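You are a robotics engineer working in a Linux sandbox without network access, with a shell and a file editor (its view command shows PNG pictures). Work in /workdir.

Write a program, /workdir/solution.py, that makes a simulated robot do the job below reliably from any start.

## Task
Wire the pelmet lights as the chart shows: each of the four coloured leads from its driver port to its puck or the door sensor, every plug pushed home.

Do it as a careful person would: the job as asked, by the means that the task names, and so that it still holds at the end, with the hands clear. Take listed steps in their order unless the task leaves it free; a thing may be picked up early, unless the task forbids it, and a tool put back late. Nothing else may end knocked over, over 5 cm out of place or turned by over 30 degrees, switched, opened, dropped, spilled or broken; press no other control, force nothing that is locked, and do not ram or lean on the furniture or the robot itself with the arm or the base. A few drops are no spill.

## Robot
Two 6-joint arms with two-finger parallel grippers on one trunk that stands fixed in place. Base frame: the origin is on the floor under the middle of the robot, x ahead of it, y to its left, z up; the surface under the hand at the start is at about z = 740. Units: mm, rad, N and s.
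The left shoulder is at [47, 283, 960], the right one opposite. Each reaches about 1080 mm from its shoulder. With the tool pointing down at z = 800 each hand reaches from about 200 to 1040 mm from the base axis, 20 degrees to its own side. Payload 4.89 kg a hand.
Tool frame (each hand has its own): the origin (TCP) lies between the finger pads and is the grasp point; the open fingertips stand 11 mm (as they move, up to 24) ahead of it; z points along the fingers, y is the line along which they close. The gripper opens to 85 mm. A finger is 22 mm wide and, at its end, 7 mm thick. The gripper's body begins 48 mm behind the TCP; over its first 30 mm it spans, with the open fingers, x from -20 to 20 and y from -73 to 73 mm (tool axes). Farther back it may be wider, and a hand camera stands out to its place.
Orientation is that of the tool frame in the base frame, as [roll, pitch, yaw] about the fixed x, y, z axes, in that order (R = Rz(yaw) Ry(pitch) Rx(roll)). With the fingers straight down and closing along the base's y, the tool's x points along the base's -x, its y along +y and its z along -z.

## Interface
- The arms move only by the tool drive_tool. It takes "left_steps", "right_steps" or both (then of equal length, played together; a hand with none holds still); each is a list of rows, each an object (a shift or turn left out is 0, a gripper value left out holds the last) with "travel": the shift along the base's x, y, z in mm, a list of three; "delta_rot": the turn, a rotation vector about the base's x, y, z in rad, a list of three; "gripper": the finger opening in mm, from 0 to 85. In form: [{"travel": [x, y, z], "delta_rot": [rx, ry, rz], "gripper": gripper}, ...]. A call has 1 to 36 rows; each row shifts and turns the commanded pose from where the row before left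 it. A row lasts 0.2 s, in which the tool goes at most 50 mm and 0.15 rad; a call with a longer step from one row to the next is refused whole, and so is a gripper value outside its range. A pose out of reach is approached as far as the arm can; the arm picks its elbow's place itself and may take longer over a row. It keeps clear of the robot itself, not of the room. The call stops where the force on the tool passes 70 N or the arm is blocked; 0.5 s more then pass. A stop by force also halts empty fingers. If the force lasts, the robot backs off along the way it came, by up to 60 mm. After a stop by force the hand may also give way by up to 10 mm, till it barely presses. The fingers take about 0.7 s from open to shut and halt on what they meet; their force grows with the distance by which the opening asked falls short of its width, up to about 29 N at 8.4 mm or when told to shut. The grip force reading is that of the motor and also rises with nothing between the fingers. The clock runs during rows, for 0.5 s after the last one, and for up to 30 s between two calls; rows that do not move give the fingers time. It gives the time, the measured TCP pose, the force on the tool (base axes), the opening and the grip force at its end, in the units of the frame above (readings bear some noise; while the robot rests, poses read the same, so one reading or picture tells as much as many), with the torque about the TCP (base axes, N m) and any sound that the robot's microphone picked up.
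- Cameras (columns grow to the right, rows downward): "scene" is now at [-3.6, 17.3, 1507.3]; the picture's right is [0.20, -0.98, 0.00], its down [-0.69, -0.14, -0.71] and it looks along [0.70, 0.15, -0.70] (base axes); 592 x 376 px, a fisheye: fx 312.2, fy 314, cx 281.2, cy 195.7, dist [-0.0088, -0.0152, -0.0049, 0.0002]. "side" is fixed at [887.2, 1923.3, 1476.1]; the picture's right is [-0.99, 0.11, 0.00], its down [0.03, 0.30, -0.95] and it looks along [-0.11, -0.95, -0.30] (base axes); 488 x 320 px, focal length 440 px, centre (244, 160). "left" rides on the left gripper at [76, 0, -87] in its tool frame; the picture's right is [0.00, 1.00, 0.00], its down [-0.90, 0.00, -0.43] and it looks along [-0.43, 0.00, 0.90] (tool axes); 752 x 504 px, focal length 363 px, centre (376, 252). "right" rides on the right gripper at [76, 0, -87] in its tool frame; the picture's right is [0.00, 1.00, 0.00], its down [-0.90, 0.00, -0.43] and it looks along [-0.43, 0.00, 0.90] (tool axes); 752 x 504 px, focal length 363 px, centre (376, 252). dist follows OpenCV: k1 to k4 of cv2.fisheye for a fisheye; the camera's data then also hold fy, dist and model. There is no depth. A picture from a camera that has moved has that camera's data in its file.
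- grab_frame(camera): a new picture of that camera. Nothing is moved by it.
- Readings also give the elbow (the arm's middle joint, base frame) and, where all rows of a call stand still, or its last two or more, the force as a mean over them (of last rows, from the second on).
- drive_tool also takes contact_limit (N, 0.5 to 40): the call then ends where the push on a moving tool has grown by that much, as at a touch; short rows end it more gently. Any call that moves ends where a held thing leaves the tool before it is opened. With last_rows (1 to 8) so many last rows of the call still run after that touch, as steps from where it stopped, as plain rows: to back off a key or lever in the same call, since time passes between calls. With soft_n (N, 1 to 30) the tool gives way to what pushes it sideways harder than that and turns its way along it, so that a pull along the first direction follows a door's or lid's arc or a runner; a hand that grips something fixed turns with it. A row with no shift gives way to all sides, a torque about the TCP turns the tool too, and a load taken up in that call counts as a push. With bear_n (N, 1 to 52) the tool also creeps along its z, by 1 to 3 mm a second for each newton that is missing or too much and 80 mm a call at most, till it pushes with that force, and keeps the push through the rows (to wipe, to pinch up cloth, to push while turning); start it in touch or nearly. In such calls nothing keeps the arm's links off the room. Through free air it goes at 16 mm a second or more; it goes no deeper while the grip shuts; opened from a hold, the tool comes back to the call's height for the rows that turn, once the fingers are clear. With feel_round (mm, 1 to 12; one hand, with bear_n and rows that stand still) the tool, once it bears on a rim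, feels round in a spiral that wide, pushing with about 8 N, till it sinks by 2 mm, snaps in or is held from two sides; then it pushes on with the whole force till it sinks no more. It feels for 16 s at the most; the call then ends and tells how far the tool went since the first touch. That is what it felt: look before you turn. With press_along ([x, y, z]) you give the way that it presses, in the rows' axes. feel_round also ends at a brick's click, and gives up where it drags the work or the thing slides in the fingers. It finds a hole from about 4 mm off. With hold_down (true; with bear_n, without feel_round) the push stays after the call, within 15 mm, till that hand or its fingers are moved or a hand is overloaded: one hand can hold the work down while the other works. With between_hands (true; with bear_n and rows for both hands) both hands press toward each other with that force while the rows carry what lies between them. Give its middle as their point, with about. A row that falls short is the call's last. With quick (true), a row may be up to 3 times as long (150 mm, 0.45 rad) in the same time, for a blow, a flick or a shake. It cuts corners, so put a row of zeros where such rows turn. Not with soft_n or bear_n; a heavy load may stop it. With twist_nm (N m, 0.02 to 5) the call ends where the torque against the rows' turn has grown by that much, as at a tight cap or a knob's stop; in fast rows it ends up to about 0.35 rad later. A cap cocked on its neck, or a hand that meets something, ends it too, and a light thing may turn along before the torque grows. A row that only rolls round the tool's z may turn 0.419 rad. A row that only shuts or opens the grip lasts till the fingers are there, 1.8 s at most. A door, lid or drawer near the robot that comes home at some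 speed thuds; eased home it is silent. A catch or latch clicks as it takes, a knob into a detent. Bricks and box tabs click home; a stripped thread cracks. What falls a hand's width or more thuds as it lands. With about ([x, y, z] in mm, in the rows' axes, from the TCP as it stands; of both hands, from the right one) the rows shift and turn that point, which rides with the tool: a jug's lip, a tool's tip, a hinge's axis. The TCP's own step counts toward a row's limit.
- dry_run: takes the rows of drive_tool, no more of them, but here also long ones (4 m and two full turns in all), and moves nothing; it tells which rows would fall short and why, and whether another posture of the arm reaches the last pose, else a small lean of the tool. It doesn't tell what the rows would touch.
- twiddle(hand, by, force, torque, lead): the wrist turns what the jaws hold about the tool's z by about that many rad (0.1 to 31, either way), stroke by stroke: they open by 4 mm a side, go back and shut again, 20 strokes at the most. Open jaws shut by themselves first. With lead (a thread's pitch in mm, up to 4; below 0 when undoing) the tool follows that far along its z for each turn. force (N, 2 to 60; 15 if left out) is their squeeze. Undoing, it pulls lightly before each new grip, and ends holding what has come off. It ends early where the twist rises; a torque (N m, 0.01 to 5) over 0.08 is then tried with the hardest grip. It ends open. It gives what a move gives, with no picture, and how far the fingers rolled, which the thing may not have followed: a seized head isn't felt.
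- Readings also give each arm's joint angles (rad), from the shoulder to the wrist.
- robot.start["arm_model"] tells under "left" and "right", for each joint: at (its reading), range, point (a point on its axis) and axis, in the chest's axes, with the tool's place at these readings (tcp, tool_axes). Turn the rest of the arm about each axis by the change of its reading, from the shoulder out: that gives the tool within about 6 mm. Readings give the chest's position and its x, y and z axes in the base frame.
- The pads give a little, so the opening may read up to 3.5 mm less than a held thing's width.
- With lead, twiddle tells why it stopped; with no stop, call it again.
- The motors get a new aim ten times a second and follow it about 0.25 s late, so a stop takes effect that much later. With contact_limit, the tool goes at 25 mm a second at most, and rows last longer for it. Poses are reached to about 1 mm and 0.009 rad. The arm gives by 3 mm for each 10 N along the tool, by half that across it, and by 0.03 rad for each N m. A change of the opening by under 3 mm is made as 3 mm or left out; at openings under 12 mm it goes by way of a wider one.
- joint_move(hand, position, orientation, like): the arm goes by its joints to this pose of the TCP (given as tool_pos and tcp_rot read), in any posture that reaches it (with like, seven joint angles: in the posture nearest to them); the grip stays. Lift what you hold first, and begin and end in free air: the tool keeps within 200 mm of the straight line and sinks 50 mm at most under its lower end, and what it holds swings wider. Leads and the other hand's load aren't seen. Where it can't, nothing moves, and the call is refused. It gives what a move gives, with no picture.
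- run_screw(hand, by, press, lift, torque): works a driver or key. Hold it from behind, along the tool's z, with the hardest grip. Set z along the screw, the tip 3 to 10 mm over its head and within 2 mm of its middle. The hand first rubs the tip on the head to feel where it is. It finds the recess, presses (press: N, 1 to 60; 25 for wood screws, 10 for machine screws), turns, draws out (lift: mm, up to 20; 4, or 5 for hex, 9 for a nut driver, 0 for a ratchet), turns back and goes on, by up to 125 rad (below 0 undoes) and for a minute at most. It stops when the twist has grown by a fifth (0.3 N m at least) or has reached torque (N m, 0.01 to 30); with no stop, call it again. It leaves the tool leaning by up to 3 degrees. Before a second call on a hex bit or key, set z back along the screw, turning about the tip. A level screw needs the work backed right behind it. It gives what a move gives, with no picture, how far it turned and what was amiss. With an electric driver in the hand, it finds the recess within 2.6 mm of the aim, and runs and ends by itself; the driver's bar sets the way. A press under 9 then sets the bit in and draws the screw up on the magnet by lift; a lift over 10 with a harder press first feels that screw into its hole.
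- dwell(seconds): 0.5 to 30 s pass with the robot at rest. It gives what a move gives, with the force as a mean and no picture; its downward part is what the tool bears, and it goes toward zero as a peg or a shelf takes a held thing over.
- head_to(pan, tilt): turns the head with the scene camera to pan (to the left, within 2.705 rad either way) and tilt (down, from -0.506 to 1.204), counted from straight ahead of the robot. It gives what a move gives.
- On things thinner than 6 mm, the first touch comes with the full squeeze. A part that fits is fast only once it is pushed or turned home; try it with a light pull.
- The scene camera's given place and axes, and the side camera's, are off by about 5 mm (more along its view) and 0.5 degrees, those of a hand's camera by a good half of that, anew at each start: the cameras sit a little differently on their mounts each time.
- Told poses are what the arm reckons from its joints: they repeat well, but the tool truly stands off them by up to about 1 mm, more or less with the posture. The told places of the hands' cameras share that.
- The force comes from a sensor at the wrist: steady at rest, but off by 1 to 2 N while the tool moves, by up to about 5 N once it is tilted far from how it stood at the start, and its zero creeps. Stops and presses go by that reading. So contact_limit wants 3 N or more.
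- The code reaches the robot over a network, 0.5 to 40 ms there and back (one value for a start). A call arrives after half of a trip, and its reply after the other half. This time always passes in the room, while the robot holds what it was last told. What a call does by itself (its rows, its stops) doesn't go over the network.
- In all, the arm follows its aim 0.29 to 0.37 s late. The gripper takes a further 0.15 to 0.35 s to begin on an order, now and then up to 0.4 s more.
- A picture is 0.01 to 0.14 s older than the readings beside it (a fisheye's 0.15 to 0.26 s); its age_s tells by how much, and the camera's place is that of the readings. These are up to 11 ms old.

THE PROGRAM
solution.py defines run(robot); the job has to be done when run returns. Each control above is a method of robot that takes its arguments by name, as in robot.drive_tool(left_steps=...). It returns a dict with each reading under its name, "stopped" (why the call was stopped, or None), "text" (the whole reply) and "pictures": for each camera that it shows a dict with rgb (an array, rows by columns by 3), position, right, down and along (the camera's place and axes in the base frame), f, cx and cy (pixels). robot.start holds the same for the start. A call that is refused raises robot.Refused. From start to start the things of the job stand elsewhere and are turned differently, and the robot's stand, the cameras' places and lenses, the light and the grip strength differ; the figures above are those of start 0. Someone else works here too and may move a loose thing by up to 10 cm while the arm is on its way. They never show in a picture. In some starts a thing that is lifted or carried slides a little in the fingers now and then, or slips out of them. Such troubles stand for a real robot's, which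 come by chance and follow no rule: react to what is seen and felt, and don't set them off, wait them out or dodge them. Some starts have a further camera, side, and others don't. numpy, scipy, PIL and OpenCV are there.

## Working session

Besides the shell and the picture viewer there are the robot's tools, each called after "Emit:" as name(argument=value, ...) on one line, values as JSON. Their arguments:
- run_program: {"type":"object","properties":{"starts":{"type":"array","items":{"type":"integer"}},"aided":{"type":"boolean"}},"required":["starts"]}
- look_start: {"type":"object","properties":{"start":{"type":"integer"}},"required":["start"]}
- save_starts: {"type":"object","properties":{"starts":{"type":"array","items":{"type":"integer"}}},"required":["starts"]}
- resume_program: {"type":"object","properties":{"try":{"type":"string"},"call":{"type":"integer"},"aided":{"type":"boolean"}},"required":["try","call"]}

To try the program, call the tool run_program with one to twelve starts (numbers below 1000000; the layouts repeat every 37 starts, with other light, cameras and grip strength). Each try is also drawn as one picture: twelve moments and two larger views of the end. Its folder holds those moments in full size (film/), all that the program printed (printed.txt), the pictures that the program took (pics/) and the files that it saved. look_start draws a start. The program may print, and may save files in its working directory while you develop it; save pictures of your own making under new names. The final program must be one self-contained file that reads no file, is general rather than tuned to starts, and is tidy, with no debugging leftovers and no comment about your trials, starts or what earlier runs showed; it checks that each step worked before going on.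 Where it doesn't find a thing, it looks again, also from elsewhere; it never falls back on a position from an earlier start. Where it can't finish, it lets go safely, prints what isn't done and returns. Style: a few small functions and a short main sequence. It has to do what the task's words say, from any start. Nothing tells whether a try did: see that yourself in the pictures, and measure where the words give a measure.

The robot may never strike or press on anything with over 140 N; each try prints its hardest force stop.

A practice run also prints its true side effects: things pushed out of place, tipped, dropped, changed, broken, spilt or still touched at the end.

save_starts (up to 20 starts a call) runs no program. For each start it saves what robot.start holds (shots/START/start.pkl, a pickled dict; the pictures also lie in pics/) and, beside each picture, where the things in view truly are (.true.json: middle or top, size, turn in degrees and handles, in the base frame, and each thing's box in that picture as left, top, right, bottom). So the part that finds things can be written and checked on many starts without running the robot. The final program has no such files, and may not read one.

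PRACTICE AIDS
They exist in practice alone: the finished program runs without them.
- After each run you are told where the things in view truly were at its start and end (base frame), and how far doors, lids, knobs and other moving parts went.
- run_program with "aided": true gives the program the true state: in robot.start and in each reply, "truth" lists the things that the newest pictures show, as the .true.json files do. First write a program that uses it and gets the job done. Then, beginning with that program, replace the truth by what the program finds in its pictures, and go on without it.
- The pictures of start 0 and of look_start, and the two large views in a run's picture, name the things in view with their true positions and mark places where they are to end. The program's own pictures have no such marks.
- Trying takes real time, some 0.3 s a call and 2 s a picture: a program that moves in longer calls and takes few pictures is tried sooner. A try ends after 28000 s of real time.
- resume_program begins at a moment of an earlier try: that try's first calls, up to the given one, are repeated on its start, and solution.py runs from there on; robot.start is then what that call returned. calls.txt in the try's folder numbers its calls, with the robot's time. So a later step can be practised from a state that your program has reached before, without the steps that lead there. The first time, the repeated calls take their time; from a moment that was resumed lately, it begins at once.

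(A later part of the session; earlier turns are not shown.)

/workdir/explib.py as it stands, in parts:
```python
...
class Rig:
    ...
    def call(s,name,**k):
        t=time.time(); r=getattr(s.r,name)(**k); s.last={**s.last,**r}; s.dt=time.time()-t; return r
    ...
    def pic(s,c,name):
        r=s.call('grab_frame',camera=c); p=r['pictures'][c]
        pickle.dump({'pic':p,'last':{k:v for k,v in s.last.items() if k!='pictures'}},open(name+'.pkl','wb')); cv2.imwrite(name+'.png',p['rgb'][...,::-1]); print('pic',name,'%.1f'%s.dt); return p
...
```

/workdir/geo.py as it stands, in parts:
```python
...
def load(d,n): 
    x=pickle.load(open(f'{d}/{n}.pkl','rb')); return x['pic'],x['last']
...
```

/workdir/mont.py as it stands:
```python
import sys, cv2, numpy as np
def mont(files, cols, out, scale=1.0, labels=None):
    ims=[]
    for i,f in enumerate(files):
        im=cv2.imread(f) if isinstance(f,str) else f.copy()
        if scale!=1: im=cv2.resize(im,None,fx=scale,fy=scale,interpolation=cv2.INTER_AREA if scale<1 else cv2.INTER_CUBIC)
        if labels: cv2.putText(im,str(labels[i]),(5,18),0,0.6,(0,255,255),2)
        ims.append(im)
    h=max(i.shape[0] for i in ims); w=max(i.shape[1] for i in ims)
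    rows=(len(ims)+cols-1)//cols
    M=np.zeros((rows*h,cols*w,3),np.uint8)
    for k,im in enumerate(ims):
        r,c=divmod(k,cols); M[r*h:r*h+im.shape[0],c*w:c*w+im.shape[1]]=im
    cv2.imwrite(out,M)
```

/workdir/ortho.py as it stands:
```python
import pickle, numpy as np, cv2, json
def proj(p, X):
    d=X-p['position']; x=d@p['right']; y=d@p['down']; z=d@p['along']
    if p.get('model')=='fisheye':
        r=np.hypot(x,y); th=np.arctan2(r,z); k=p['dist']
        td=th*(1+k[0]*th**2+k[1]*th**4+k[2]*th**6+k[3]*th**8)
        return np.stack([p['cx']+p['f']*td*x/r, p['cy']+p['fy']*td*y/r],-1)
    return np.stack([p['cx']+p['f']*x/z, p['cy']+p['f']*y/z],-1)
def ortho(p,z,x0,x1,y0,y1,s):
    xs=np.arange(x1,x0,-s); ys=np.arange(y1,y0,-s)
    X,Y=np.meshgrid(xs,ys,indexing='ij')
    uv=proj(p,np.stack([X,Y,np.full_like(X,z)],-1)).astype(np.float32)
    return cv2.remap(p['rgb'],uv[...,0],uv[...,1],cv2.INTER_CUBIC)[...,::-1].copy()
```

Emit:
resume_program(try="runs/005_start0", call=16, aided=true)

```text
start 0: the program ran to its end; ended at 38 s after 26 calls; force stops 0; side effects: none; picture: runs/006_start0/film.png
truly, at the start (base frame, mm): blue lighting lead middle [680.0, -327.0, 743.0]; blue lead plug middle [693.0, -161.0, 746.0], turned -6.0 degrees; blue lead plug middle [658.0, -491.0, 746.0], turned 174.0 degrees; green lighting lead middle [757.0, 164.0, 743.0]; green lead plug middle [762.0, -3.0, 746.0], turned -177.0 degrees; green lead plug middle [744.0, 329.0, 746.0], turned 3.0 degrees; black lighting lead middle [674.0, 140.0, 743.0]; black lead plug middle [692.0, -25.0, 746.0], turned -172.0 degrees; black lead plug middle [647.0, 304.0, 746.0], turned 8.0 degrees; red lighting lead middle [788.0, -342.0, 743.0];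 red lead plug middle [743.0, -178.0, 746.0], turned 21.0 degrees; red lead plug middle [864.0, -492.0, 746.0], turned -159.0 degrees
truly, at the end (base frame, mm): blue lighting lead middle [680.0, -327.0, 743.0]; blue lead plug middle [693.0, -161.0, 746.0], turned -6.0 degrees; green lighting lead middle [843.0, 69.0, 816.0]; green lead plug middle [853.0, -40.0, 800.0], turned 179.0 degrees; green lead plug middle [785.0, 206.0, 750.0], turned 13.0 degrees; black lighting lead middle [674.0, 140.0, 743.0]; black lead plug middle [692.0, -25.0, 746.0], turned -172.0 degrees; black lead plug middle [647.0, 304.0, 746.0], turned 8.0 degrees; red lighting lead middle [788.0, -342.0, 743.0]; red lead plug middle [743.0, -178.0, 746.0], turned 21.0 degrees; lighting chart middle [1040.0, -51.0, 873.0], turned -89.0 degrees
go t 21.8 dt 2.1 [777.4, -188.4, 890.8] [-2.74, -0.012, 0.079] F [1.4, -0.9, -0.6] T [0.14, 0.22, 0.08] op 85.3 0.0 stop None []
go t 22.6 dt 1.2 [832.9, -38.3, 829.9] [3.142, 0.791, 3.141] F [1.6, -0.2, -3.2] T [-0.01, -0.15, 0.09] op 12.5 28.5 stop None []
pic g6 0.6
pic r2 0.5
[833.0, -38.2, 827.6] [1.2, -0.1, -3.1] [-0.01, -0.19, 0.09] [] -0.907116933472139
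[833.1, -38.2, 825.5] [1.4, -0.4, -3.0] [0.02, -0.14, 0.11] [] 1.1928830665278838
[832.9, -38.3, 823.7] [1.2, -0.8, -2.2] [0.02, -0.22, 0.1] [] 2.9928830665278383
[832.8, -38.9, 823.3] [1.1, -1.9, -0.1] [-0.05, -0.24, 0.07] [] 3.3928830665279293
[832.9, -38.8, 822.3] [2.7, -2.4, 1.6] [-0.12, -0.28, 0.02] [] 4.392883066527929
pic g6b 0.7
pic r2b 0.6
[832.7, -38.8, 821.7] [1.6, -2.0, 3.9] [-0.1, -0.28, 0.03] [] 4.992883066527838
[832.7, -38.8, 821.2] [1.2, -1.7, 6.0] [-0.09, -0.31, 0.05] [] 5.492883066527838
[832.6, -39.1, 820.5] [1.2, -1.4, 7.8] [-0.08, -0.32, 0.05] [] 6.192883066527884
[832.4, -38.9, 819.8] [1.2, -1.5, 10.2] [-0.04, -0.34, 0.08] [] 6.892883066527929
[832.7, -39.1, 819.3] [-0.8, -1.7, 11.9] [-0.05, -0.34, 0.08] [] 7.392883066527929
[832.7, -39.3, 816.0] [0.9, -2.0, 10.2] [-0.03, -0.47, 0.09] [] 10.692883066527884
[832.8, -39.5, 815.4] [0.9, -1.4, 11.4] [-0.02, -0.43, 0.07] [] 11.292883066527907
[832.7, -40.0, 815.2] [0.6, -1.7, 15.1] [-0.02, -0.46, 0.08] [] 11.492883066527838
[832.8, -40.0, 815.0] [1.4, -2.8, 18.1] [-0.03, -0.54, 0.07] [] 11.692883066527884
pic g7 0.6
pic r3 0.5
grip t 36.6 dt 1.3 [832.8, -40.1, 815.1] [-3.133, 0.813, -3.14] F [1.5, -0.5, -2.7] T [0.02, -0.15, 0.11] op 26.0 0.0 stop None []
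go t 37.6 dt 0.5 [776.3, -37.9, 857.9] [-3.14, 0.787, 3.138] F [1.2, -0.2, -3.3] T [0.01, -0.21, 0.09] op 26.0 0.1 stop None []
pic g8 0.6
pic r4 0.5
```

```bash
cd /workdir; cat runs/006_start0/calls.txt | tail -28 | head -24 | cut -c1-200; python3 -c "
from mont import *
d='runs/006_start0/'
mont([d+n+'.png' for n in ['g6','r2','g7','r3','g8','r4']],2,'viz/a.png',1)
"
```

```text
15 17.8 s grab_frame
16 19.1 s drive_tool
17 21.8 s drive_tool
18 22.6 s drive_tool
19 22.6 s grab_frame
20 22.6 s grab_frame
21 23.5 s drive_tool
22 24.4 s drive_tool
23 25.2 s drive_tool
24 26.1 s drive_tool
25 26.9 s drive_tool
26 26.9 s grab_frame
27 26.9 s grab_frame
28 27.8 s drive_tool
29 28.7 s drive_tool
30 29.5 s drive_tool
31 30.4 s drive_tool
32 31.2 s drive_tool
33 32.1 s drive_tool
34 32.9 s drive_tool
35 33.8 s drive_tool
36 34.6 s drive_tool
37 34.6 s grab_frame
38 34.7 s grab_frame
```

View /workdir/viz/a.png

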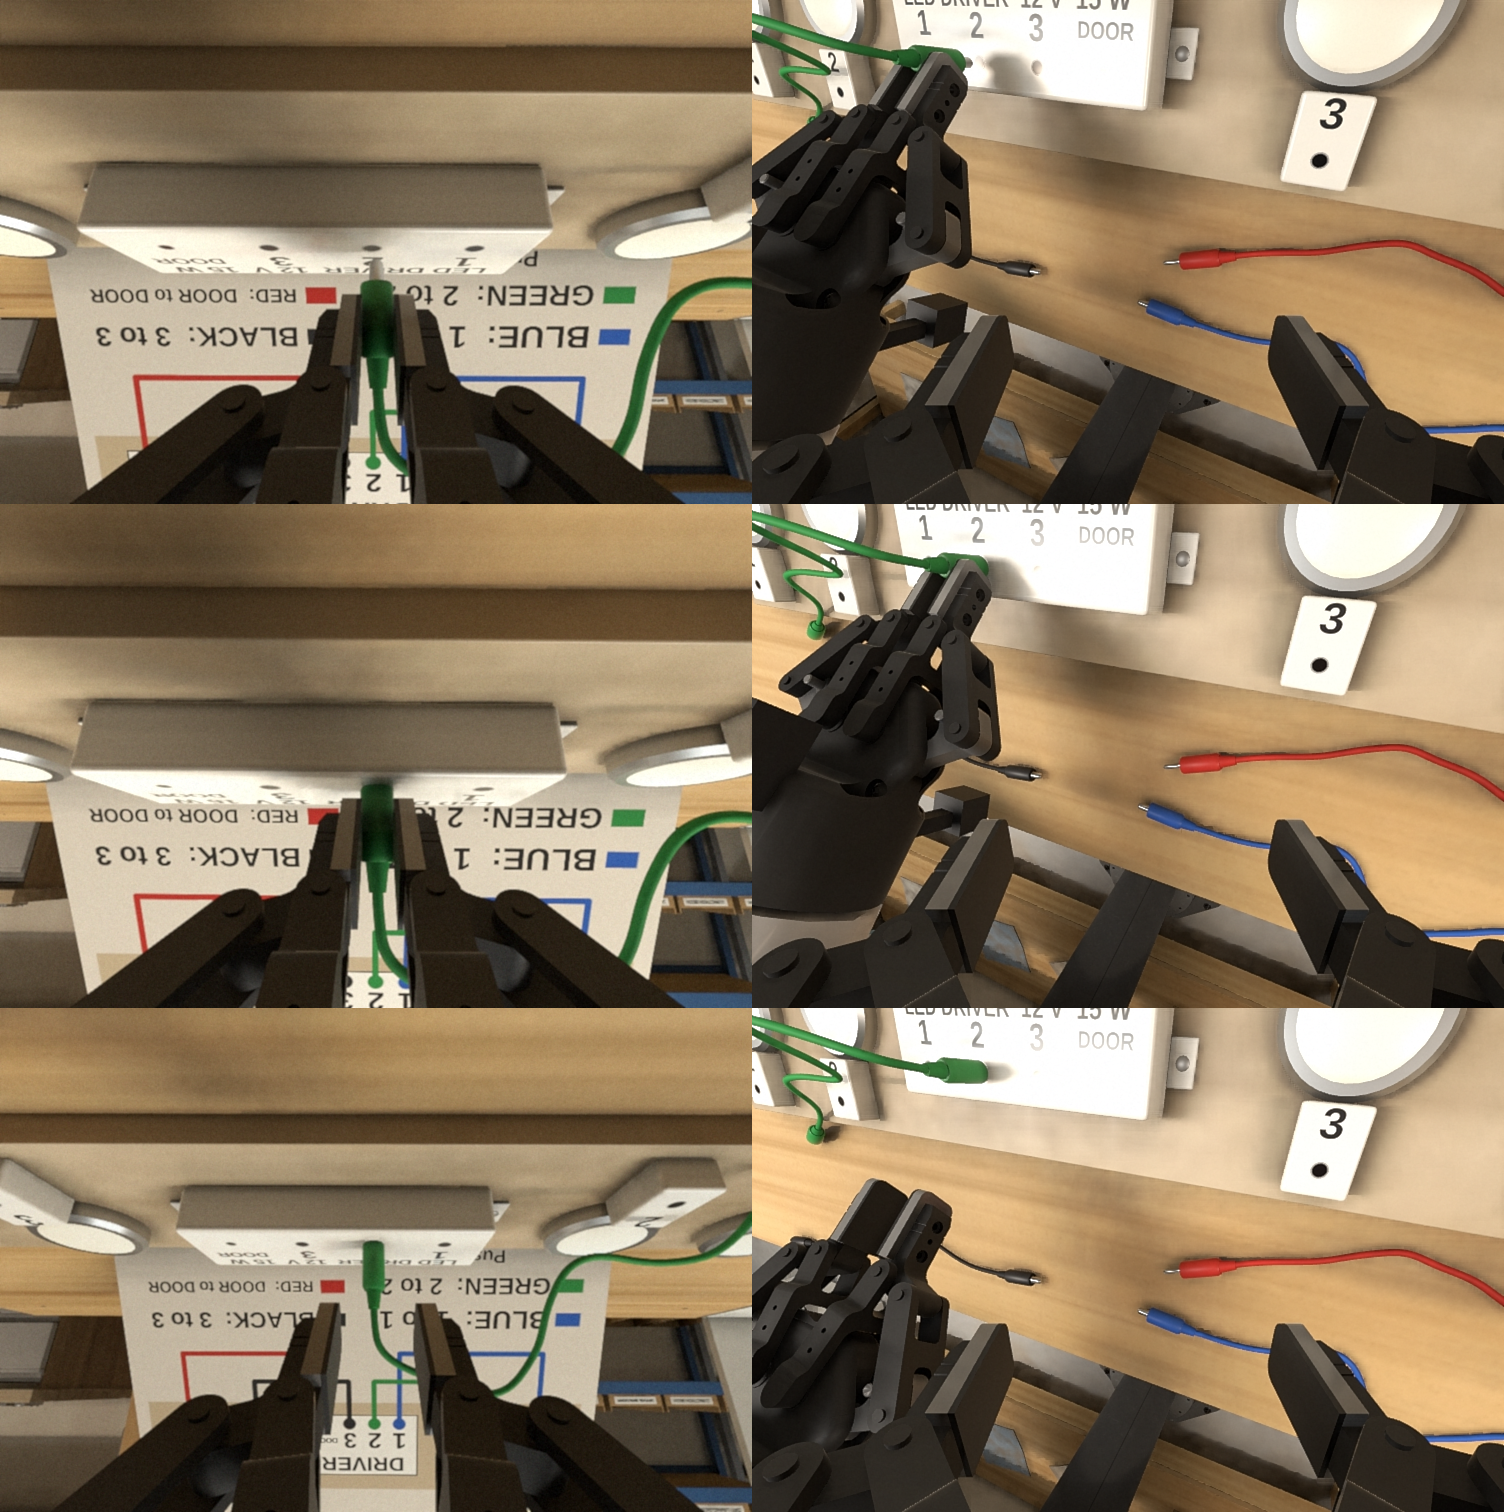

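```bash
cd /workdir; cat explib.py > solution.py; cat >> solution.py <<'E'
def run(robot):
    g=Rig(robot); h='left'; T=np.radians(45); g.dt=0
    keys=set(robot.start.keys())
    def step(d):
        r=g.call('drive_tool',left_steps=[{'travel':[0,0,d]}]); print(d,r['left_tool_pos'],r['left_ft_force'],r['left_opening'],{k:r[k] for k in r if k not in keys},[l for l in r['text'].split('\n') if ':' not in l or l.split(':')[0] not in r]); return r
    for k in range(14): r=step(-2)
    print(r['text'])
    g.pic(h,'g7')
    for k in range(22): step(2)
    g.pic(h,'g8')
E
```

```text
(no output)
```

Emit:
resume_program(try="runs/006_start0", call=31, aided=true)

```text
start 0: the program ran to its end; ended at 61 s after 38 calls; force stops 0; side effects: loom green flex a is still touched; picture: runs/007_start0/film.png
truly, at the start (base frame, mm): blue lighting lead middle [680.0, -327.0, 743.0]; blue lead plug middle [693.0, -161.0, 746.0], turned -6.0 degrees; blue lead plug middle [658.0, -491.0, 746.0], turned 174.0 degrees; green lighting lead middle [757.0, 164.0, 743.0]; green lead plug middle [762.0, -3.0, 746.0], turned -177.0 degrees; green lead plug middle [744.0, 329.0, 746.0], turned 3.0 degrees; black lighting lead middle [674.0, 140.0, 743.0]; black lead plug middle [692.0, -25.0, 746.0], turned -172.0 degrees; black lead plug middle [647.0, 304.0, 746.0], turned 8.0 degrees; red lighting lead middle [788.0, -342.0, 743.0]; red lead plug middle [743.0, -178.0, 746.0], turned 21.0 degrees; red lead plug middle [864.0, -492.0, 746.0], turned -159.0 degrees
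truly, at the end (base frame, mm): blue lighting lead middle [680.0, -327.0, 743.0]; blue lead plug middle [693.0, -161.0, 746.0], turned -6.0 degrees; blue lead plug middle [658.0, -491.0, 746.0], turned 174.0 degrees; green lighting lead middle [841.0, 71.0, 823.0]; green lead plug middle [853.0, -38.0, 816.0], turned 178.0 degrees; green lead plug middle [785.0, 206.0, 750.0], turned 13.0 degrees; black lighting lead middle [674.0, 140.0, 743.0]; black lead plug middle [692.0, -25.0, 746.0], turned -172.0 degrees; red lighting lead middle [788.0, -342.0, 743.0]; red lead plug middle [743.0, -178.0, 746.0], turned 21.0 degrees; lighting chart middle [1040.0, -51.0, 873.0], turned -89.0 degrees
] 12.5 {} []
-2 [833.0, -40.2, 812.8] [1.5, -3.1, 17.9] 12.5 {} []
-2 [833.2, -40.0, 811.3] [1.6, -2.6, 18.2] 12.5 {} []
-2 [833.2, -40.0, 810.8] [1.2, -2.2, 20.8] 12.5 {} []
-2 [833.0, -40.3, 810.4] [0.9, -2.0, 24.1] 12.5 {} []
-2 [832.9, -40.3, 810.4] [0.4, -1.6, 27.6] 12.5 {} []
-2 [832.9, -40.2, 810.4] [0.4, -1.3, 30.4] 12.5 {} []
-2 [832.8, -40.2, 810.3] [-0.2, -0.5, 33.9] 12.5 {} []
-2 [832.8, -40.2, 810.3] [-0.3, -0.4, 37.3] 12.5 {} []
-2 [832.7, -40.2, 810.3] [-1.1, 0.2, 40.5] 12.5 {} []
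time: 42.3
left_tool_pos: [832.7, -40.2, 810.3]
left_tcp_rot: [-3.136, 0.825, -3.14]
left_ft_force: [-1.1, 0.2, 40.5]
left_torque: [0.15, -0.47, -0.01]
left_opening: 12.5
left_grasp_force: 28.5
left_joint angles: [0.476, 1.073, 0.0, 1.216, 3.058, 1.909, 0.339]
left_elbow: [388.9, 242.0, 1162.9]
right_tool_pos: [776.9, -187.8, 891.6]
right_tcp_rot: [-2.742, -0.014, 0.08]
right_ft_force: [1.1, -0.7, -1.2]
right_torque: [0.14, 0.18, 0.06]
right_opening: 85.3
right_grasp_force: 0.1
right_joint angles: [0.005, 0.693, 0.0, 1.332, 2.004, 1.171, 3.06]
right_elbow: [331.0, -412.2, 1286.9]
left joints allow a turn about the tool's z of: [3.316, -2.618]
chest position: [-1.2, 0.1, 959.9]
chest axes: [[1.0, 0.0, 0.0013], [0.0, 1.0, -0.0001], [-0.0013, 0.0001, 1.0]]
head pan, tilt: [0.206, 0.777]
pic g7 0.5
2 [832.7, -40.2, 810.3] [-0.5, -0.5, 37.1] 12.5 {} []
2 [832.8, -40.2, 810.3] [0.0, -0.8, 34.0] 12.5 {} []
2 [832.8, -40.2, 810.3] [0.6, -1.0, 30.7] 12.5 {} []
2 [832.9, -40.2, 810.4] [1.0, -1.5, 27.2] 12.5 {} []
2 [832.9, -40.2, 810.4] [1.3, -2.1, 24.3] 12.5 {} []
2 [833.0, -40.3, 810.4] [1.5, -2.2, 20.9] 12.5 {} []
2 [833.0, -40.3, 810.5] [1.5, -2.5, 17.6] 12.5 {} []
2 [833.1, -40.3, 810.5] [1.8, -3.0, 14.3] 12.5 {} []
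2 [833.1, -40.3, 810.6] [2.5, -3.5, 11.2] 12.5 {} []
2 [833.2, -40.2, 810.6] [2.9, -4.1, 8.3] 12.5 {} []
2 [833.2, -40.2, 810.7] [3.0, -4.3, 4.9] 12.5 {} []
2 [833.3, -40.2, 810.8] [3.6, -5.0, 1.6] 12.5 {} []
2 [833.3, -40.2, 810.8] [3.7, -5.1, -1.5] 12.5 {} []
2 [833.4, -40.2, 810.9] [4.5, -5.4, -4.7] 12.5 {} []
2 [833.5, -39.9, 811.1] [4.4, -5.4, -6.6] 12.5 {} []
2 [833.5, -39.9, 811.2] [4.7, -5.5, -9.4] 12.5 {} []
2 [833.4, -39.7, 811.3] [4.8, -6.0, -12.4] 12.5 {} []
2 [833.1, -39.5, 811.6] [4.5, -6.1, -15.2] 12.5 {} []
2 [832.9, -39.5, 812.4] [4.9, -6.9, -17.5] 12.5 {} []
2 [832.7, -39.6, 814.7] [1.3, -4.4, -16.8] 12.5 {} []
2 [833.5, -37.7, 824.9] [1.2, -0.3, -3.2] 12.5 {'heard': 'pop'} []
2 [833.4, -38.3, 827.2] [1.4, -0.4, -3.5] 12.5 {} []
pic g8 0.5
```

```bash
cd /workdir; head -8 runs/007_start0/printed.txt
```

```text
-2 [832.9, -39.4, 819.4] [-0.8, -1.7, 11.9] 12.5 {} []
-2 [832.8, -39.2, 816.0] [0.9, -2.0, 10.2] 12.5 {'heard': 'snap'} []
-2 [832.8, -39.3, 815.4] [0.9, -1.4, 11.4] 12.5 {} []
-2 [832.7, -39.8, 815.2] [0.6, -1.7, 15.1] 12.5 {} []
-2 [832.8, -39.8, 815.0] [1.4, -2.8, 18.1] 12.5 {} []
-2 [833.0, -40.2, 812.8] [1.5, -3.1, 17.9] 12.5 {} []
-2 [833.2, -40.0, 811.3] [1.6, -2.6, 18.2] 12.5 {} []
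-2 [833.2, -40.0, 810.8] [1.2, -2.2, 20.8] 12.5 {} []
```

```bash
cd /workdir; python3 -c "
from mont import *
from ortho import *
ims=[]
for i in range(37):
    d=pickle.load(open(f'shots/{i}/start.pkl','rb'))
    t=json.load(open(f'shots/{i}/pics/000_scene.true.json'))['things']
    P=np.array([x['centre'] for x in t if 'plug' not in x['name'] and 'lead' in x['name']]).mean(0)
    uv=proj(d['pictures']['scene'],P+[330,0,130]).astype(int)
    im=cv2.copyMakeBorder(d['pictures']['scene']['rgb'][...,::-1],100,100,100,100,0)
    ims.append(im[uv[1]+100-55:uv[1]+100+55,uv[0]+100-75:uv[0]+100+75].copy())
mont(ims,8,'viz/a.png',1.5,list(range(37)))
for i in (3,21):
    print([x for x in json.load(open(f'shots/{i}/pics/000_scene.true.json'))['things'] if 'chart' in x['name']])
"
```

```text
[{'name': 'lighting chart', 'centre': [973.0, 4.0, 873.0], 'size': [420.0, 193.0, 265.0], 'yaw': -94.0, 'tilt': 0, 'foot_top_z': [740.0, 1005.0], 'box': [137, 203, 258, 303]}]
[{'name': 'lighting chart', 'centre': [1031.0, 155.0, 873.0], 'size': [420.0, 193.0, 265.0], 'yaw': -87.0, 'tilt': 0, 'foot_top_z': [740.0, 1005.0], 'box': [165, 83, 283, 172]}]
```

View /workdir/viz/a.png

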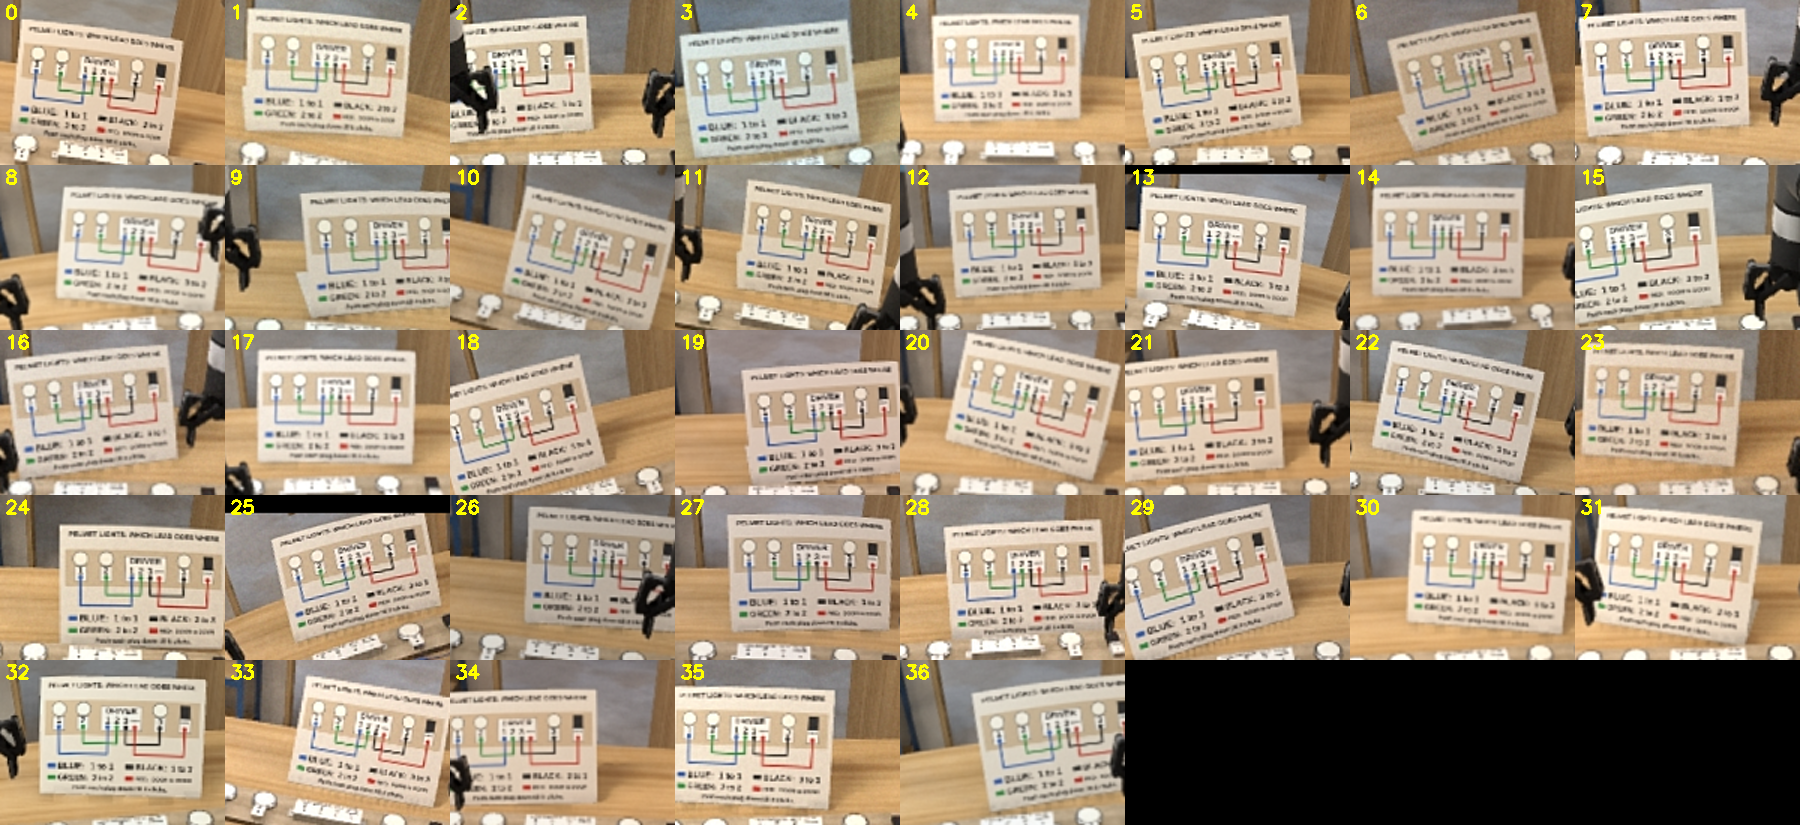

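```bash
cd /workdir; mkdir -p src; cat > src/p1.py <<'E'
"""Wires the pelmet lights: four coloured leads, each from its driver port to its puck or the door sensor.

A plug is gripped where it lies with the hand leaning over its cord. A quarter turn of the hand stands it
upright, and it is pushed into its socket from the front of the board. Units: mm, rad, N.
"""
import itertools

import cv2
import numpy as np
from scipy import ndimage
from scipy.optimize import least_squares
from scipy.spatial.transform import Rotation

UP = np.array([0.0, 0.0, 1.0])
TABLE = 740.0

# The board's frame: x towards the chart, y to the left, z up from the table; the origin lies in front of the
# driver's middle, in line with the pucks' sockets.
SOCKETS = {
    "puck 1": (0, 275, 38), "puck 2": (0, 165, 38), "puck 3": (0, -165, 38), "door sensor": (0, -275, 38),
    "port 1": (28, 60, 48), "port 2": (28, 20, 48), "port 3": (28, -20, 48), "door port": (28, -60, 48),
}

# The hand camera's place in the tool's frame, and a line of sight that passes clear above the fingers.
CAMERA = np.array([76.0, 0.0, -87.0])
SIGHT = np.array([-0.25, 0.0, 0.968])


class Trouble(Exception):
    """A step did not work."""


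def unit(vector):
    return vector / np.linalg.norm(vector, axis=-1, keepdims=True)


def level(azimuth):
    return np.array([np.cos(azimuth), np.sin(azimuth), 0.0])


def azimuth_of(vector):
    return np.arctan2(vector[1], vector[0]) % (2 * np.pi)


def tool_axes(heading, tilt):
    """The jaws close level; the camera's side faces `heading`, and the fingers point that way by `tilt`."""
    x = level(heading) * np.cos(tilt) + UP * np.sin(tilt)
    z = level(heading) * np.sin(tilt) - UP * np.cos(tilt)
    return np.stack([x, np.cross(z, x), z], axis=1)


class View:
    """A hand camera's picture. `mount` corrects the camera's told shift, turn and focal length."""

    def __init__(self, picture, mount):
        self.picture, self.rgb = picture, picture["rgb"]
        told = np.stack([picture["right"], picture["down"], picture["along"]], axis=1)
        self.origin = picture["position"] + told @ mount[:3]
        self.axes = told @ Rotation.from_rotvec(mount[3:6]).as_matrix()
        self.focal = picture["f"] * (1 + mount[6])
        self.centre = np.array([picture["cx"], picture["cy"]])

    def pixel(self, points):
        local = (points - self.origin) @ self.axes
        return self.centre + self.focal * local[..., :2] / np.maximum(local[..., 2:], 1.0)

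    def at_height(self, point, z):
        """Where the line of sight through `point` has the height z."""
        return self.origin + (point - self.origin) * (z - self.origin[2]) / (point[..., 2:] - self.origin[2])

    def sample(self, image, points):
        """The values of `image` at a grid of points."""
        columns, rows = np.moveaxis(self.pixel(points).astype(np.float32), -1, 0)
        return cv2.remap(image, columns, rows, cv2.INTER_LINEAR)


def grid(middle, half_x, half_y, step):
    """A level grid of points round `middle`."""
    x, y = np.meshgrid(np.arange(-half_x, half_x + step / 2, step), np.arange(-half_y, half_y + step / 2, step),
                       indexing="ij")
    return middle + np.stack([x, y, np.zeros_like(x)], axis=-1)


class Arm:
    """One arm with its camera. A pose is (position, heading, tilt), as in tool_axes."""

    def __init__(self, robot, name):
        self.robot, self.name = robot, name
        self.side = 1 if name == "left" else -1
        self.reading = robot.start
        self.mount = np.zeros(7)
        self.heard = ""

    def read(self, key):
        return np.array(self.reading[f"{self.name}_{key}"], float)

    @property
    def position(self):
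        return self.read("tool_pos")

    @property
    def axes(self):
        return Rotation.from_euler("xyz", self.read("tcp_rot")).as_matrix()

    @property
    def pose(self):
        x, y, z = self.axes.T
        return self.position, np.arctan2(y[0], -y[1]) % (2 * np.pi), np.arctan2(x[2], -z[2])

    def drive(self, rows, **options):
        """Plays rows; returns why they were stopped, if they were."""
        for first in range(0, len(rows), 36):
            self.reading = self.robot.drive_tool(**{f"{self.name}_steps": rows[first:first + 36]}, **options)
            self.heard += f" {self.reading.get('heard') or ''}"
            if self.reading["stopped"]:
                return self.reading["stopped"]
        return None

    def rows(self, poses, step):
        """Rows that lead in straight lines through the poses."""
        rows, last, axes = [], np.hstack(self.pose), self.axes
        for pose in poses:
            start, change = last, np.hstack(pose) - last
            count = int(max(np.linalg.norm(change[:3]) / step, np.linalg.norm(change[3:]) / 0.13)) + 1
            for k in range(1, count + 1):
                now = start + change * k / count
                turn = Rotation.from_matrix(tool_axes(*now[3:]) @ axes.T).as_rotvec()
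                rows.append({"travel": (now - last)[:3].tolist(), "delta_rot": turn.tolist()})
                last, axes = now, tool_axes(*now[3:])
        return rows

    def move(self, *poses, step=45.0, opening=None):
        """Goes through the poses in free air and comes to rest at the last."""
        rows = self.rows(poses, step) + [{}]
        if opening is not None:
            rows[0]["gripper"] = float(opening)
        if self.drive(rows) or np.linalg.norm(self.position - poses[-1][0]) > 12:
            raise Trouble(f"the {self.name} hand did not get where it was sent")

    def grip(self, opening):
        self.drive([{"gripper": float(opening)}])

    def look(self):
        return View(self.robot.grab_frame(camera=self.name)["pictures"][self.name], self.mount)


def viewpoint(target, distance, heading=np.pi, tilt=0.2):
    """The pose from which a hand's camera sees `target` at that distance."""
    return target - tool_axes(heading, tilt) @ (CAMERA + SIGHT * distance), heading, tilt


def park(arm):
    """Takes a hand up and to its own side, out of the other's way."""
    position, heading, tilt = arm.pose
    rest = np.array([500.0, 520.0 * arm.side, TABLE + 330])
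    if np.linalg.norm(position - rest) > 20:
        above = np.array([position[0], position[1], max(position[2], TABLE + 260)])
        arm.move((above, heading, tilt), (rest, np.pi, 0.0), opening=85)

E
cat > src/p2.py <<'E'

class Board:
    """The pelmet board, placed by (x, y, z, yaw), and what has been plugged into it."""

    def __init__(self, place):
        self.origin, self.yaw = np.array(place[:3], float), place[3]
        self.axes = Rotation.from_euler("z", self.yaw).as_matrix()
        self.filled = set()

    def world(self, local):
        return self.origin + np.asarray(local, float) @ self.axes.T

    def local(self, world):
        return (world - self.origin) @ self.axes

    def socket(self, name):
        return self.world(SOCKETS[name])


def dark_spots(view, points, step):
    """The middles of the small dark spots on a light ground, on a level grid of points."""
    grey = view.sample(view.rgb.astype(np.float32).mean(axis=2), points)
    size = int(7.5 / step)
    radius = np.hypot(*np.mgrid[-size:size + 1, -size:size + 1]) * step
    ring = ((radius > 6) & (radius <= 7.5)).astype(np.uint8)
    smooth = cv2.GaussianBlur(grey, (0, 0), 1 / step)
    around = cv2.erode(smooth, ring)
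    contrast = (around - smooth) / (around + 20)
    peaks = (contrast > 0.25) & (contrast == ndimage.maximum_filter(contrast, 2 * size))
    spots = []
    for i, j in np.argwhere(peaks[size:-size, size:-size]):
        window = np.s_[i:i + 2 * size + 1, j:j + 2 * size + 1]
        weight = np.maximum(0.85 * around[i + size, j + size] - grey[window], 0) * (radius < 5.5)
        spots.append(np.tensordot(weight, points[window], 2) / weight.sum())
    return np.reshape(spots, (-1, 3))


def match_board(views):
    """The board whose pattern of sockets fits the dark spots in the views, or None."""
    area = grid(np.array([800.0, 0.0, TABLE + 43]), 260, 620, 1.0)
    seen = [(view, dark_spots(view, area, 1.0)) for view in views]
    layout = np.array(list(SOCKETS.values()), float)
    spots = np.array([np.vstack([view.at_height(found, TABLE + z) for view, found in seen]) for z in layout[:, 2]])
    if spots.shape[1] < 6:
        return None
    best, least = None, 8 * 12.0
    for yaw in np.arange(-0.5, 0.51, 0.02):
        turned = Board((0, 0, 0, yaw)).world(layout)
        votes = spots - turned[:, None]
        misses = np.linalg.norm(votes.reshape(-1, 1, 1, 3) - votes, axis=-1).min(axis=2)
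        costs = np.minimum(misses, 12).sum(axis=1)
        k = costs.argmin()
        if costs[k] < least and (misses[k] < 12).sum() >= 6:
            best, least = Board((*votes.reshape(-1, 3)[k], yaw)), costs[k]
    return best


def find_board(arms):
    """Looks for the board, first from where the hands stand and then from other places."""
    views = [arm.look() for arm in arms]
    for x in (820, 720, 900, None):
        board = match_board(views[-2:])
        if board or x is None:
            break
        for arm in arms:
            arm.move(viewpoint(np.array([x, 200.0 * arm.side, TABLE]), 400, tilt=0.0), opening=85)
            views.append(arm.look())
    if board is None:
        raise Trouble("the board was not found")
    return board


def sight_sockets(arm, board):
    """Views the sockets from several sides; returns (picture, socket, pixel) for each one seen."""
    sightings = []
    for y, turn, tilt in ((170, 0.0, 0.2), (200, 1.3, 0.5), (100, 1.0, -0.1), (40, 0.0, -0.5),
                          (100, -1.0, -0.1), (120, -1.3, 0.5)):
        arm.move(viewpoint(board.world((0, y * arm.side, 43)), 250, np.pi + board.yaw + turn * arm.side, tilt),
                 opening=85)
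        view = arm.look()
        for name in SOCKETS:
            socket = board.socket(name)
            if np.linalg.norm(socket - view.origin) < 380:
                spots = dark_spots(view, grid(socket, 20, 20, 0.33), 0.33)
                if len(spots) == 1:
                    sightings.append((view.picture, name, view.pixel(spots[0])))
    park(arm)
    return sightings


def calibrate(arms, board):
    """Finds the board's exact place together with how each hand's camera really sits."""
    sightings = [sight_sockets(arm, board) for arm in arms]
    if min(map(len, sightings)) < 12:
        raise Trouble("too few sockets were seen")
    spread = np.tile([3, 3, 3, 0.006, 0.006, 0.006, 0.005], 2)

    def errors(guess):
        placed, mounts = Board(guess[:4]), (guess[4:] * spread).reshape(2, 7)
        return np.concatenate([View(picture, mount).pixel(placed.socket(name)) - pixel
                               for mount, seen in zip(mounts, sightings) for picture, name, pixel in seen]
                              + [guess[4:]])

    fit = least_squares(errors, np.r_[board.origin, board.yaw, np.zeros(14)], loss="soft_l1", x_scale="jac")
    if np.median(np.abs(fit.fun)) > 1.5:
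        raise Trouble("the sockets seen do not fit the board")
    for arm, mount in zip(arms, (fit.x[4:] * spread).reshape(2, 7)):
        arm.mount = mount
    return Board(fit.x[:4])

E
cat src/p1.py src/p2.py > lib.py; python3 -c "
from lib import *
import pickle,time
np.set_printoptions(precision=2,suppress=True)
for i in range(37):
    d=pickle.load(open(f'shots/{i}/start.pkl','rb'))
    V=[View(d['pictures'][h],np.zeros(7)) for h in ('left','right')]
    t=time.time(); b=match_board(V)
    area = grid(np.array([800.0, 0.0, TABLE + 43]), 260, 620, 1.0)
    print(i,[len(dark_spots(v,area,1.)) for v in V],V[0].focal,V[1].focal,None if b is None else (b.origin,round(b.yaw,2)),'%.1f'%(time.time()-t))
"
```

```text
0 [8, 21] 363.0 363.0 (array([825.66, -52.65, 740.  ]), np.float64(0.0)) 0.3
1 [24, 14] 363.0 363.0 (array([717.22, -62.39, 740.  ]), np.float64(0.0)) 0.3
2 [11, 10] 363.0 363.0 (array([770.55, -55.58, 740.  ]), np.float64(-0.02)) 0.2
3 [13, 20] 363.0 363.0 (array([725.64, -10.78, 740.  ]), np.float64(0.0)) 0.2
4 [6, 6] 363.0 363.0 None 0.1
5 [13, 22] 363.0 363.0 (array([827.98, -14.67, 740.  ]), np.float64(0.0)) 0.2
6 [3, 13] 363.0 363.0 (array([ 820.19, -113.78,  740.  ]), np.float64(0.0)) 0.2
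7 [27, 12] 363.0 363.0 (array([722.28,  89.11, 740.  ]), np.float64(0.0)) 0.2
8 [13, 13] 363.0 363.0 (array([767.46, -11.07, 740.  ]), np.float64(0.0)) 0.2
9 [9, 23] 363.0 363.0 (array([720.3, -64.3, 740. ]), np.float64(0.0)) 0.2
10 [14, 9] 363.0 363.0 (array([874.26,  87.06, 740.  ]), np.float64(0.0)) 0.2
11 [7, 10] 363.0 363.0 (array([869.5 , -67.41, 740.  ]), np.float64(0.0)) 0.2
12 [13, 8] 363.0 363.0 (array([879.5 , -58.92, 740.  ]), np.float64(0.0)) 0.2
13 [18, 8] 363.0 363.0 (array([822.63,  46.  , 740.  ]), np.float64(0.0)) 0.2
14 [6, 5] 363.0 363.0 None 0.1
15 [23, 10] 363.0 363.0 (array([726.86,  42.03, 740.  ]), np.float64(-0.02)) 0.2
16 [9, 13] 363.0 363.0 (array([775.47,  43.94, 740.  ]), np.float64(0.0)) 0.2
17 [7, 13] 363.0 363.0 (array([821.45, -15.61, 740.  ]), np.float64(0.0)) 0.2
18 [12, 6] 363.0 363.0 (array([826.08, -58.93, 740.  ]), np.float64(0.0)) 0.2
19 [8, 18] 363.0 363.0 (array([823.67,  -6.32, 740.  ]), np.float64(0.0)) 0.2
20 [14, 11] 363.0 363.0 (array([770.09,  37.65, 740.  ]), np.float64(0.0)) 0.2
21 [22, 20] 363.0 363.0 (array([770.07,  46.4 , 740.  ]), np.float64(0.0)) 0.3
22 [19, 14] 363.0 363.0 (array([ 822.12, -112.96,  740.  ]), np.float64(0.0)) 0.2
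23 [12, 15] 363.0 363.0 (array([774.58, -64.82, 740.  ]), np.float64(0.02)) 0.2
24 [29, 19] 363.0 363.0 (array([772.89,  -9.18, 740.  ]), np.float64(0.0)) 0.3
25 [4, 7] 363.0 363.0 (array([ 870.17, -109.52,  740.  ]), np.float64(-0.02)) 0.2
26 [11, 61] 363.0 363.0 (array([771.01,  41.34, 740.  ]), np.float64(0.0)) 0.5
27 [7, 11] 363.0 363.0 (array([772.83, -14.6 , 740.  ]), np.float64(0.0)) 0.2
28 [3, 9] 363.0 363.0 None 0.2
29 [8, 20] 363.0 363.0 (array([723.89, -51.32, 740.  ]), np.float64(0.0)) 0.2
30 [8, 7] 363.0 363.0 (array([ 772.01, -111.06,  740.  ]), np.float64(-0.02)) 0.2
31 [13, 16] 363.0 363.0 (array([718.87,  -7.67, 740.  ]), np.float64(0.0)) 0.2
32 [27, 14] 363.0 363.0 (array([ 720.98, -117.7 ,  740.  ]), np.float64(0.0)) 0.3
33 [5, 7] 363.0 363.0 None 0.1
34 [12, 7] 363.0 363.0 (array([824.89,  38.81, 740.  ]), np.float64(0.0)) 0.2
35 [39, 15] 363.0 363.0 (array([772.54, -63.64, 740.  ]), np.float64(0.0)) 0.4
36 [18, 18] 363.0 363.0 (array([773.  ,  39.22, 740.  ]), np.float64(-0.02)) 0.2
```

```bash
cd /workdir; cat > src/exp1.py <<'E'
import pickle, time
np.set_printoptions(precision=2,suppress=True,linewidth=200)
_ss=sight_sockets; ALL=[]
def sight_sockets(a,b):
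    r=_ss(a,b); ALL.append(r); return r
def run(robot):
    arms=[Arm(robot,'left'),Arm(robot,'right')]
    board=find_board(arms)
    for a in arms: park(a)
    board=calibrate(arms,board)
    print('board',board.origin,'%.4f'%board.yaw,[len(s) for s in ALL], [a.mount*[1,1,1,1000,1000,1000,1000] for a in arms])
    out={'board':np.r_[board.origin,board.yaw],'mounts':[a.mount for a in arms],'sight':[[({k:v for k,v in p.items() if k!='rgb'},n,x) for p,n,x in s] for s in ALL],'views':[],'truth':[]}
    for a in arms:
        for tilt in (0.25,-0.1):
            a.move(viewpoint(board.world((-70,270*a.side,0)),380,np.pi+board.yaw,tilt))
            r=robot.grab_frame(camera=a.name); out['views'].append((r['pictures'][a.name],a.mount)); out['truth'].append(r.get('truth'))
    pickle.dump(out,open('survey.pkl','wb'))
E
cat src/p1.py src/p2.py src/exp1.py > solution.py
```

```text
(no output)
```

Emit:
run_program(starts=[0,41], aided=true)

```text
start 0: the program crashed; ended at 8 s after 5 calls; force stops 0; side effects: none; picture: runs/008_start0/film.png
truly, at the start (base frame, mm): blue lighting lead middle [680.0, -327.0, 743.0]; blue lead plug middle [693.0, -161.0, 746.0], turned -6.0 degrees; blue lead plug middle [658.0, -491.0, 746.0], turned 174.0 degrees; green lighting lead middle [757.0, 164.0, 743.0]; green lead plug middle [762.0, -3.0, 746.0], turned -177.0 degrees; green lead plug middle [744.0, 329.0, 746.0], turned 3.0 degrees; black lighting lead middle [674.0, 140.0, 743.0]; black lead plug middle [692.0, -25.0, 746.0], turned -172.0 degrees; black lead plug middle [647.0, 304.0, 746.0], turned 8.0 degrees; red lighting lead middle [788.0, -342.0, 743.0]; red lead plug middle [743.0, -178.0, 746.0], turned 21.0 degrees; red lead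 plug middle [864.0, -492.0, 746.0], turned -159.0 degrees
truly, at the end (base frame, mm): blue lighting lead middle [680.0, -327.0, 743.0]; blue lead plug middle [693.0, -161.0, 746.0], turned -6.0 degrees; blue lead plug middle [658.0, -491.0, 746.0], turned 174.0 degrees; green lighting lead middle [757.0, 164.0, 743.0]; green lead plug middle [762.0, -3.0, 746.0], turned -177.0 degrees; green lead plug middle [744.0, 329.0, 746.0], turned 3.0 degrees; black lighting lead middle [674.0, 140.0, 743.0]; black lead plug middle [692.0, -25.0, 746.0], turned -172.0 degrees; black lead plug middle [647.0, 304.0, 746.0], turned 8.0 degrees; red lighting lead middle [788.0, -342.0, 743.0]; red lead plug middle [743.0, -178.0, 746.0], turned 21.0 degrees; red lead plug middle [864.0, -492.0, 746.0], turned -159.0 degrees; lighting chart middle [1040.0, -51.0, 873.0], turned -89.0 degrees
Traceback (most recent call last):
  File "solution.py", line 279, in run
    board=calibrate(arms,board)
  File "solution.py", line 252, in calibrate
    sightings = [sight_sockets(arm, board) for arm in arms]
                 ~~~~~~~~~~~~~^^^^^^^^^^^^
  File "solution.py", line 274, in sight_sockets
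    r=_ss(a,b); ALL.append(r); return r
  File "solution.py", line 237, in sight_sockets
    arm.move(viewpoint(board.world((0, y * arm.side, 43)), 250, np.pi + board.yaw + turn * arm.side, tilt),
    ~~~~~~~~^^^^^^^^^^^^^^^^^^^^^^^^^^^^^^^^^^^^^^^^^^^^^^^^^^^^^^^^^^^^^^^^^^^^^^^^^^^^^^^^^^^^^^^^^^^^^^^
  File "solution.py", line 138, in move
    raise Trouble(f"the {self.name} hand did not get where it was sent")
<run_path>.Trouble: the left hand did not get where it was sent

start 41: the program crashed; ended at 14 s after 9 calls; force stops 0; side effects: none; picture: runs/008_start41/film.png
truly, at the start (base frame, mm): blue lighting lead middle [717.0, -257.0, 743.0]; blue lead plug middle [698.0, -92.0, 746.0], turned 5.0 degrees; blue lead plug middle [728.0, -423.0, 746.0], turned -175.0 degrees; green lighting lead middle [828.0, 229.0, 743.0]; green lead plug middle [789.0, 67.0, 746.0], turned 166.0 degrees; green lead plug middle [869.0, 390.0, 746.0], turned -14.0 degrees; black lighting lead middle [749.0, 66.0, 743.0]; black lead plug middle [748.0, -101.0, 746.0], turned 179.0 degrees; black lead plug middle [753.0, 231.0, 746.0], turned -1.0 degrees; red lighting lead middle [772.0, -172.0, 743.0]; red lead plug middle [768.0, -3.0, 746.0], turned 0.0 degrees; red lead plug middle [768.0, -340.0, 746.0], turned -180.0 degrees
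truly, at the end (base frame, mm): blue lighting lead middle [717.0, -257.0, 743.0]; blue lead plug middle [698.0, -92.0, 746.0], turned 5.0 degrees; blue lead plug middle [728.0, -423.0, 746.0], turned -175.0 degrees; green lighting lead middle [828.0, 229.0, 743.0]; green lead plug middle [789.0, 67.0, 746.0], turned 166.0 degrees; green lead plug middle [869.0, 390.0, 746.0], turned -14.0 degrees; black lighting lead middle [749.0, 66.0, 743.0]; black lead plug middle [748.0, -101.0, 746.0], turned 179.0 degrees; black lead plug middle [753.0, 231.0, 746.0], turned -1.0 degrees; red lighting lead middle [772.0, -172.0, 743.0]; red lead plug middle [768.0, -3.0, 746.0], turned 0.0 degrees; red lead plug middle [768.0, -340.0, 746.0], turned -180.0 degrees; lighting chart middle [1196.0, -29.0, 873.0], turned -87.0 degrees
Traceback (most recent call last):
  File "solution.py", line 279, in run
    board=calibrate(arms,board)
  File "solution.py", line 252, in calibrate
    sightings = [sight_sockets(arm, board) for arm in arms]
                 ~~~~~~~~~~~~~^^^^^^^^^^^^
  File "solution.py", line 274, in sight_sockets
    r=_ss(a,b); ALL.append(r); return r
  File "solution.py", line 237, in sight_sockets
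    arm.move(viewpoint(board.world((0, y * arm.side, 43)), 250, np.pi + board.yaw + turn * arm.side, tilt),
    ~~~~~~~~^^^^^^^^^^^^^^^^^^^^^^^^^^^^^^^^^^^^^^^^^^^^^^^^^^^^^^^^^^^^^^^^^^^^^^^^^^^^^^^^^^^^^^^^^^^^^^^
  File "solution.py", line 138, in move
    raise Trouble(f"the {self.name} hand did not get where it was sent")
<run_path>.Trouble: the left hand did not get where it was sent
```

```bash
cd /workdir; python3 - <<'E'
import re
s=open('src/p1.py').read()
s=s.replace('''        self.heard = ""

    def read''','''        self.heard = ""
        self.shoulder = np.add(robot.start["chest position"], robot.start["arm_model"][name]["point"][0])

    def read''')
s=s.replace('''    def drive(self, rows''','''    def reaches(self, pose):
        """Whether the pose leaves the elbow bent and the last joint short of its stops."""
        position, heading, tilt = pose
        fingers = tool_axes(heading, tilt)[:, 2]
        wrist = position - 242 * fingers - self.shoulder
        bearing = np.arctan2(wrist[1], wrist[0]) + self.side * np.arcsin(134 / max(np.hypot(*wrist[:2]), 134))
        forearm_end = wrist - 100 * unit(np.cross(fingers, level(bearing + np.pi / 2)))
        stretch = np.hypot(forearm_end @ level(bearing), forearm_end[2])
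        return stretch < 800 and abs(heading - np.pi - bearing) < 2.5 and abs(heading - np.pi) < 2.8

    def drive(self, rows''')
s=s.replace('''def viewpoint(target, distance, heading=np.pi, tilt=0.2):
    """The pose from which a hand's camera sees `target` at that distance."""
    return target - tool_axes(heading, tilt) @ (CAMERA + SIGHT * distance), heading, tilt
''','''def look_at(arm, target, distance, heading=np.pi, tilt=0.25):
    """Takes a picture of `target` from that distance, with the hand turned as nearly so as its reach allows."""
    changes = itertools.product(np.arange(-1.0, 1.01, 0.1), np.arange(-0.6, 0.61, 0.05))
    for turn, lean in sorted(changes, key=lambda change: np.hypot(change[0], 2 * change[1])):
        axes = tool_axes(heading + turn, tilt + lean)
        pose = (target - axes @ (CAMERA + SIGHT * distance), heading + turn, tilt + lean)
        if abs(pose[2]) < 0.9 and arm.reaches(pose):
            arm.move(pose, opening=85)
            return arm.look()
    raise Trouble(f"the {arm.name} hand cannot reach a place to look from")
''')
open('src/p1.py','w').write(s)
s=open('src/p2.py').read()
a=s.index('    views = [arm.look() for arm in arms]'); b=s.index('def sight_sockets')
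s=s[:a]+'''    board = match_board([arm.look() for arm in arms])
    for x in (850, 720, 950):
        board = board or match_board([look_at(arm, np.array([x, 190.0 * arm.side, TABLE]), 420, tilt=-0.1)
                                      for arm in arms])
    if board is None:
        raise Trouble("the board was not found")
    return board


'''+s[b:]
s=s.replace('''        arm.move(viewpoint(board.world((0, y * arm.side, 43)), 250, np.pi + board.yaw + turn * arm.side, tilt),
                 opening=85)
        view = arm.look()
''','''        view = look_at(arm, board.world((0, y * arm.side, 43)), 240, np.pi + board.yaw + turn * arm.side, tilt)
''')
open('src/p2.py','w').write(s)
s=open('src/exp1.py').read()
s=s.replace('''            a.move(viewpoint(board.world((-70,270*a.side,0)),380,np.pi+board.yaw,tilt))
            r=robot.grab_frame(camera=a.name); out['views'].append((r['pictures'][a.name],a.mount)); out['truth'].append(r.get('truth'))''','''            v=look_at(a,board.world((-70,270*a.side,0)),370,np.pi+board.yaw,tilt); print(np.hstack(a.pose))
            out['views'].append((v.picture,a.mount)); out['truth'].append(a.reading.get('truth'))''')
open('src/exp1.py','w').write(s)
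E
cat src/p1.py src/p2.py src/exp1.py > solution.py
```

```text
(no output)
```

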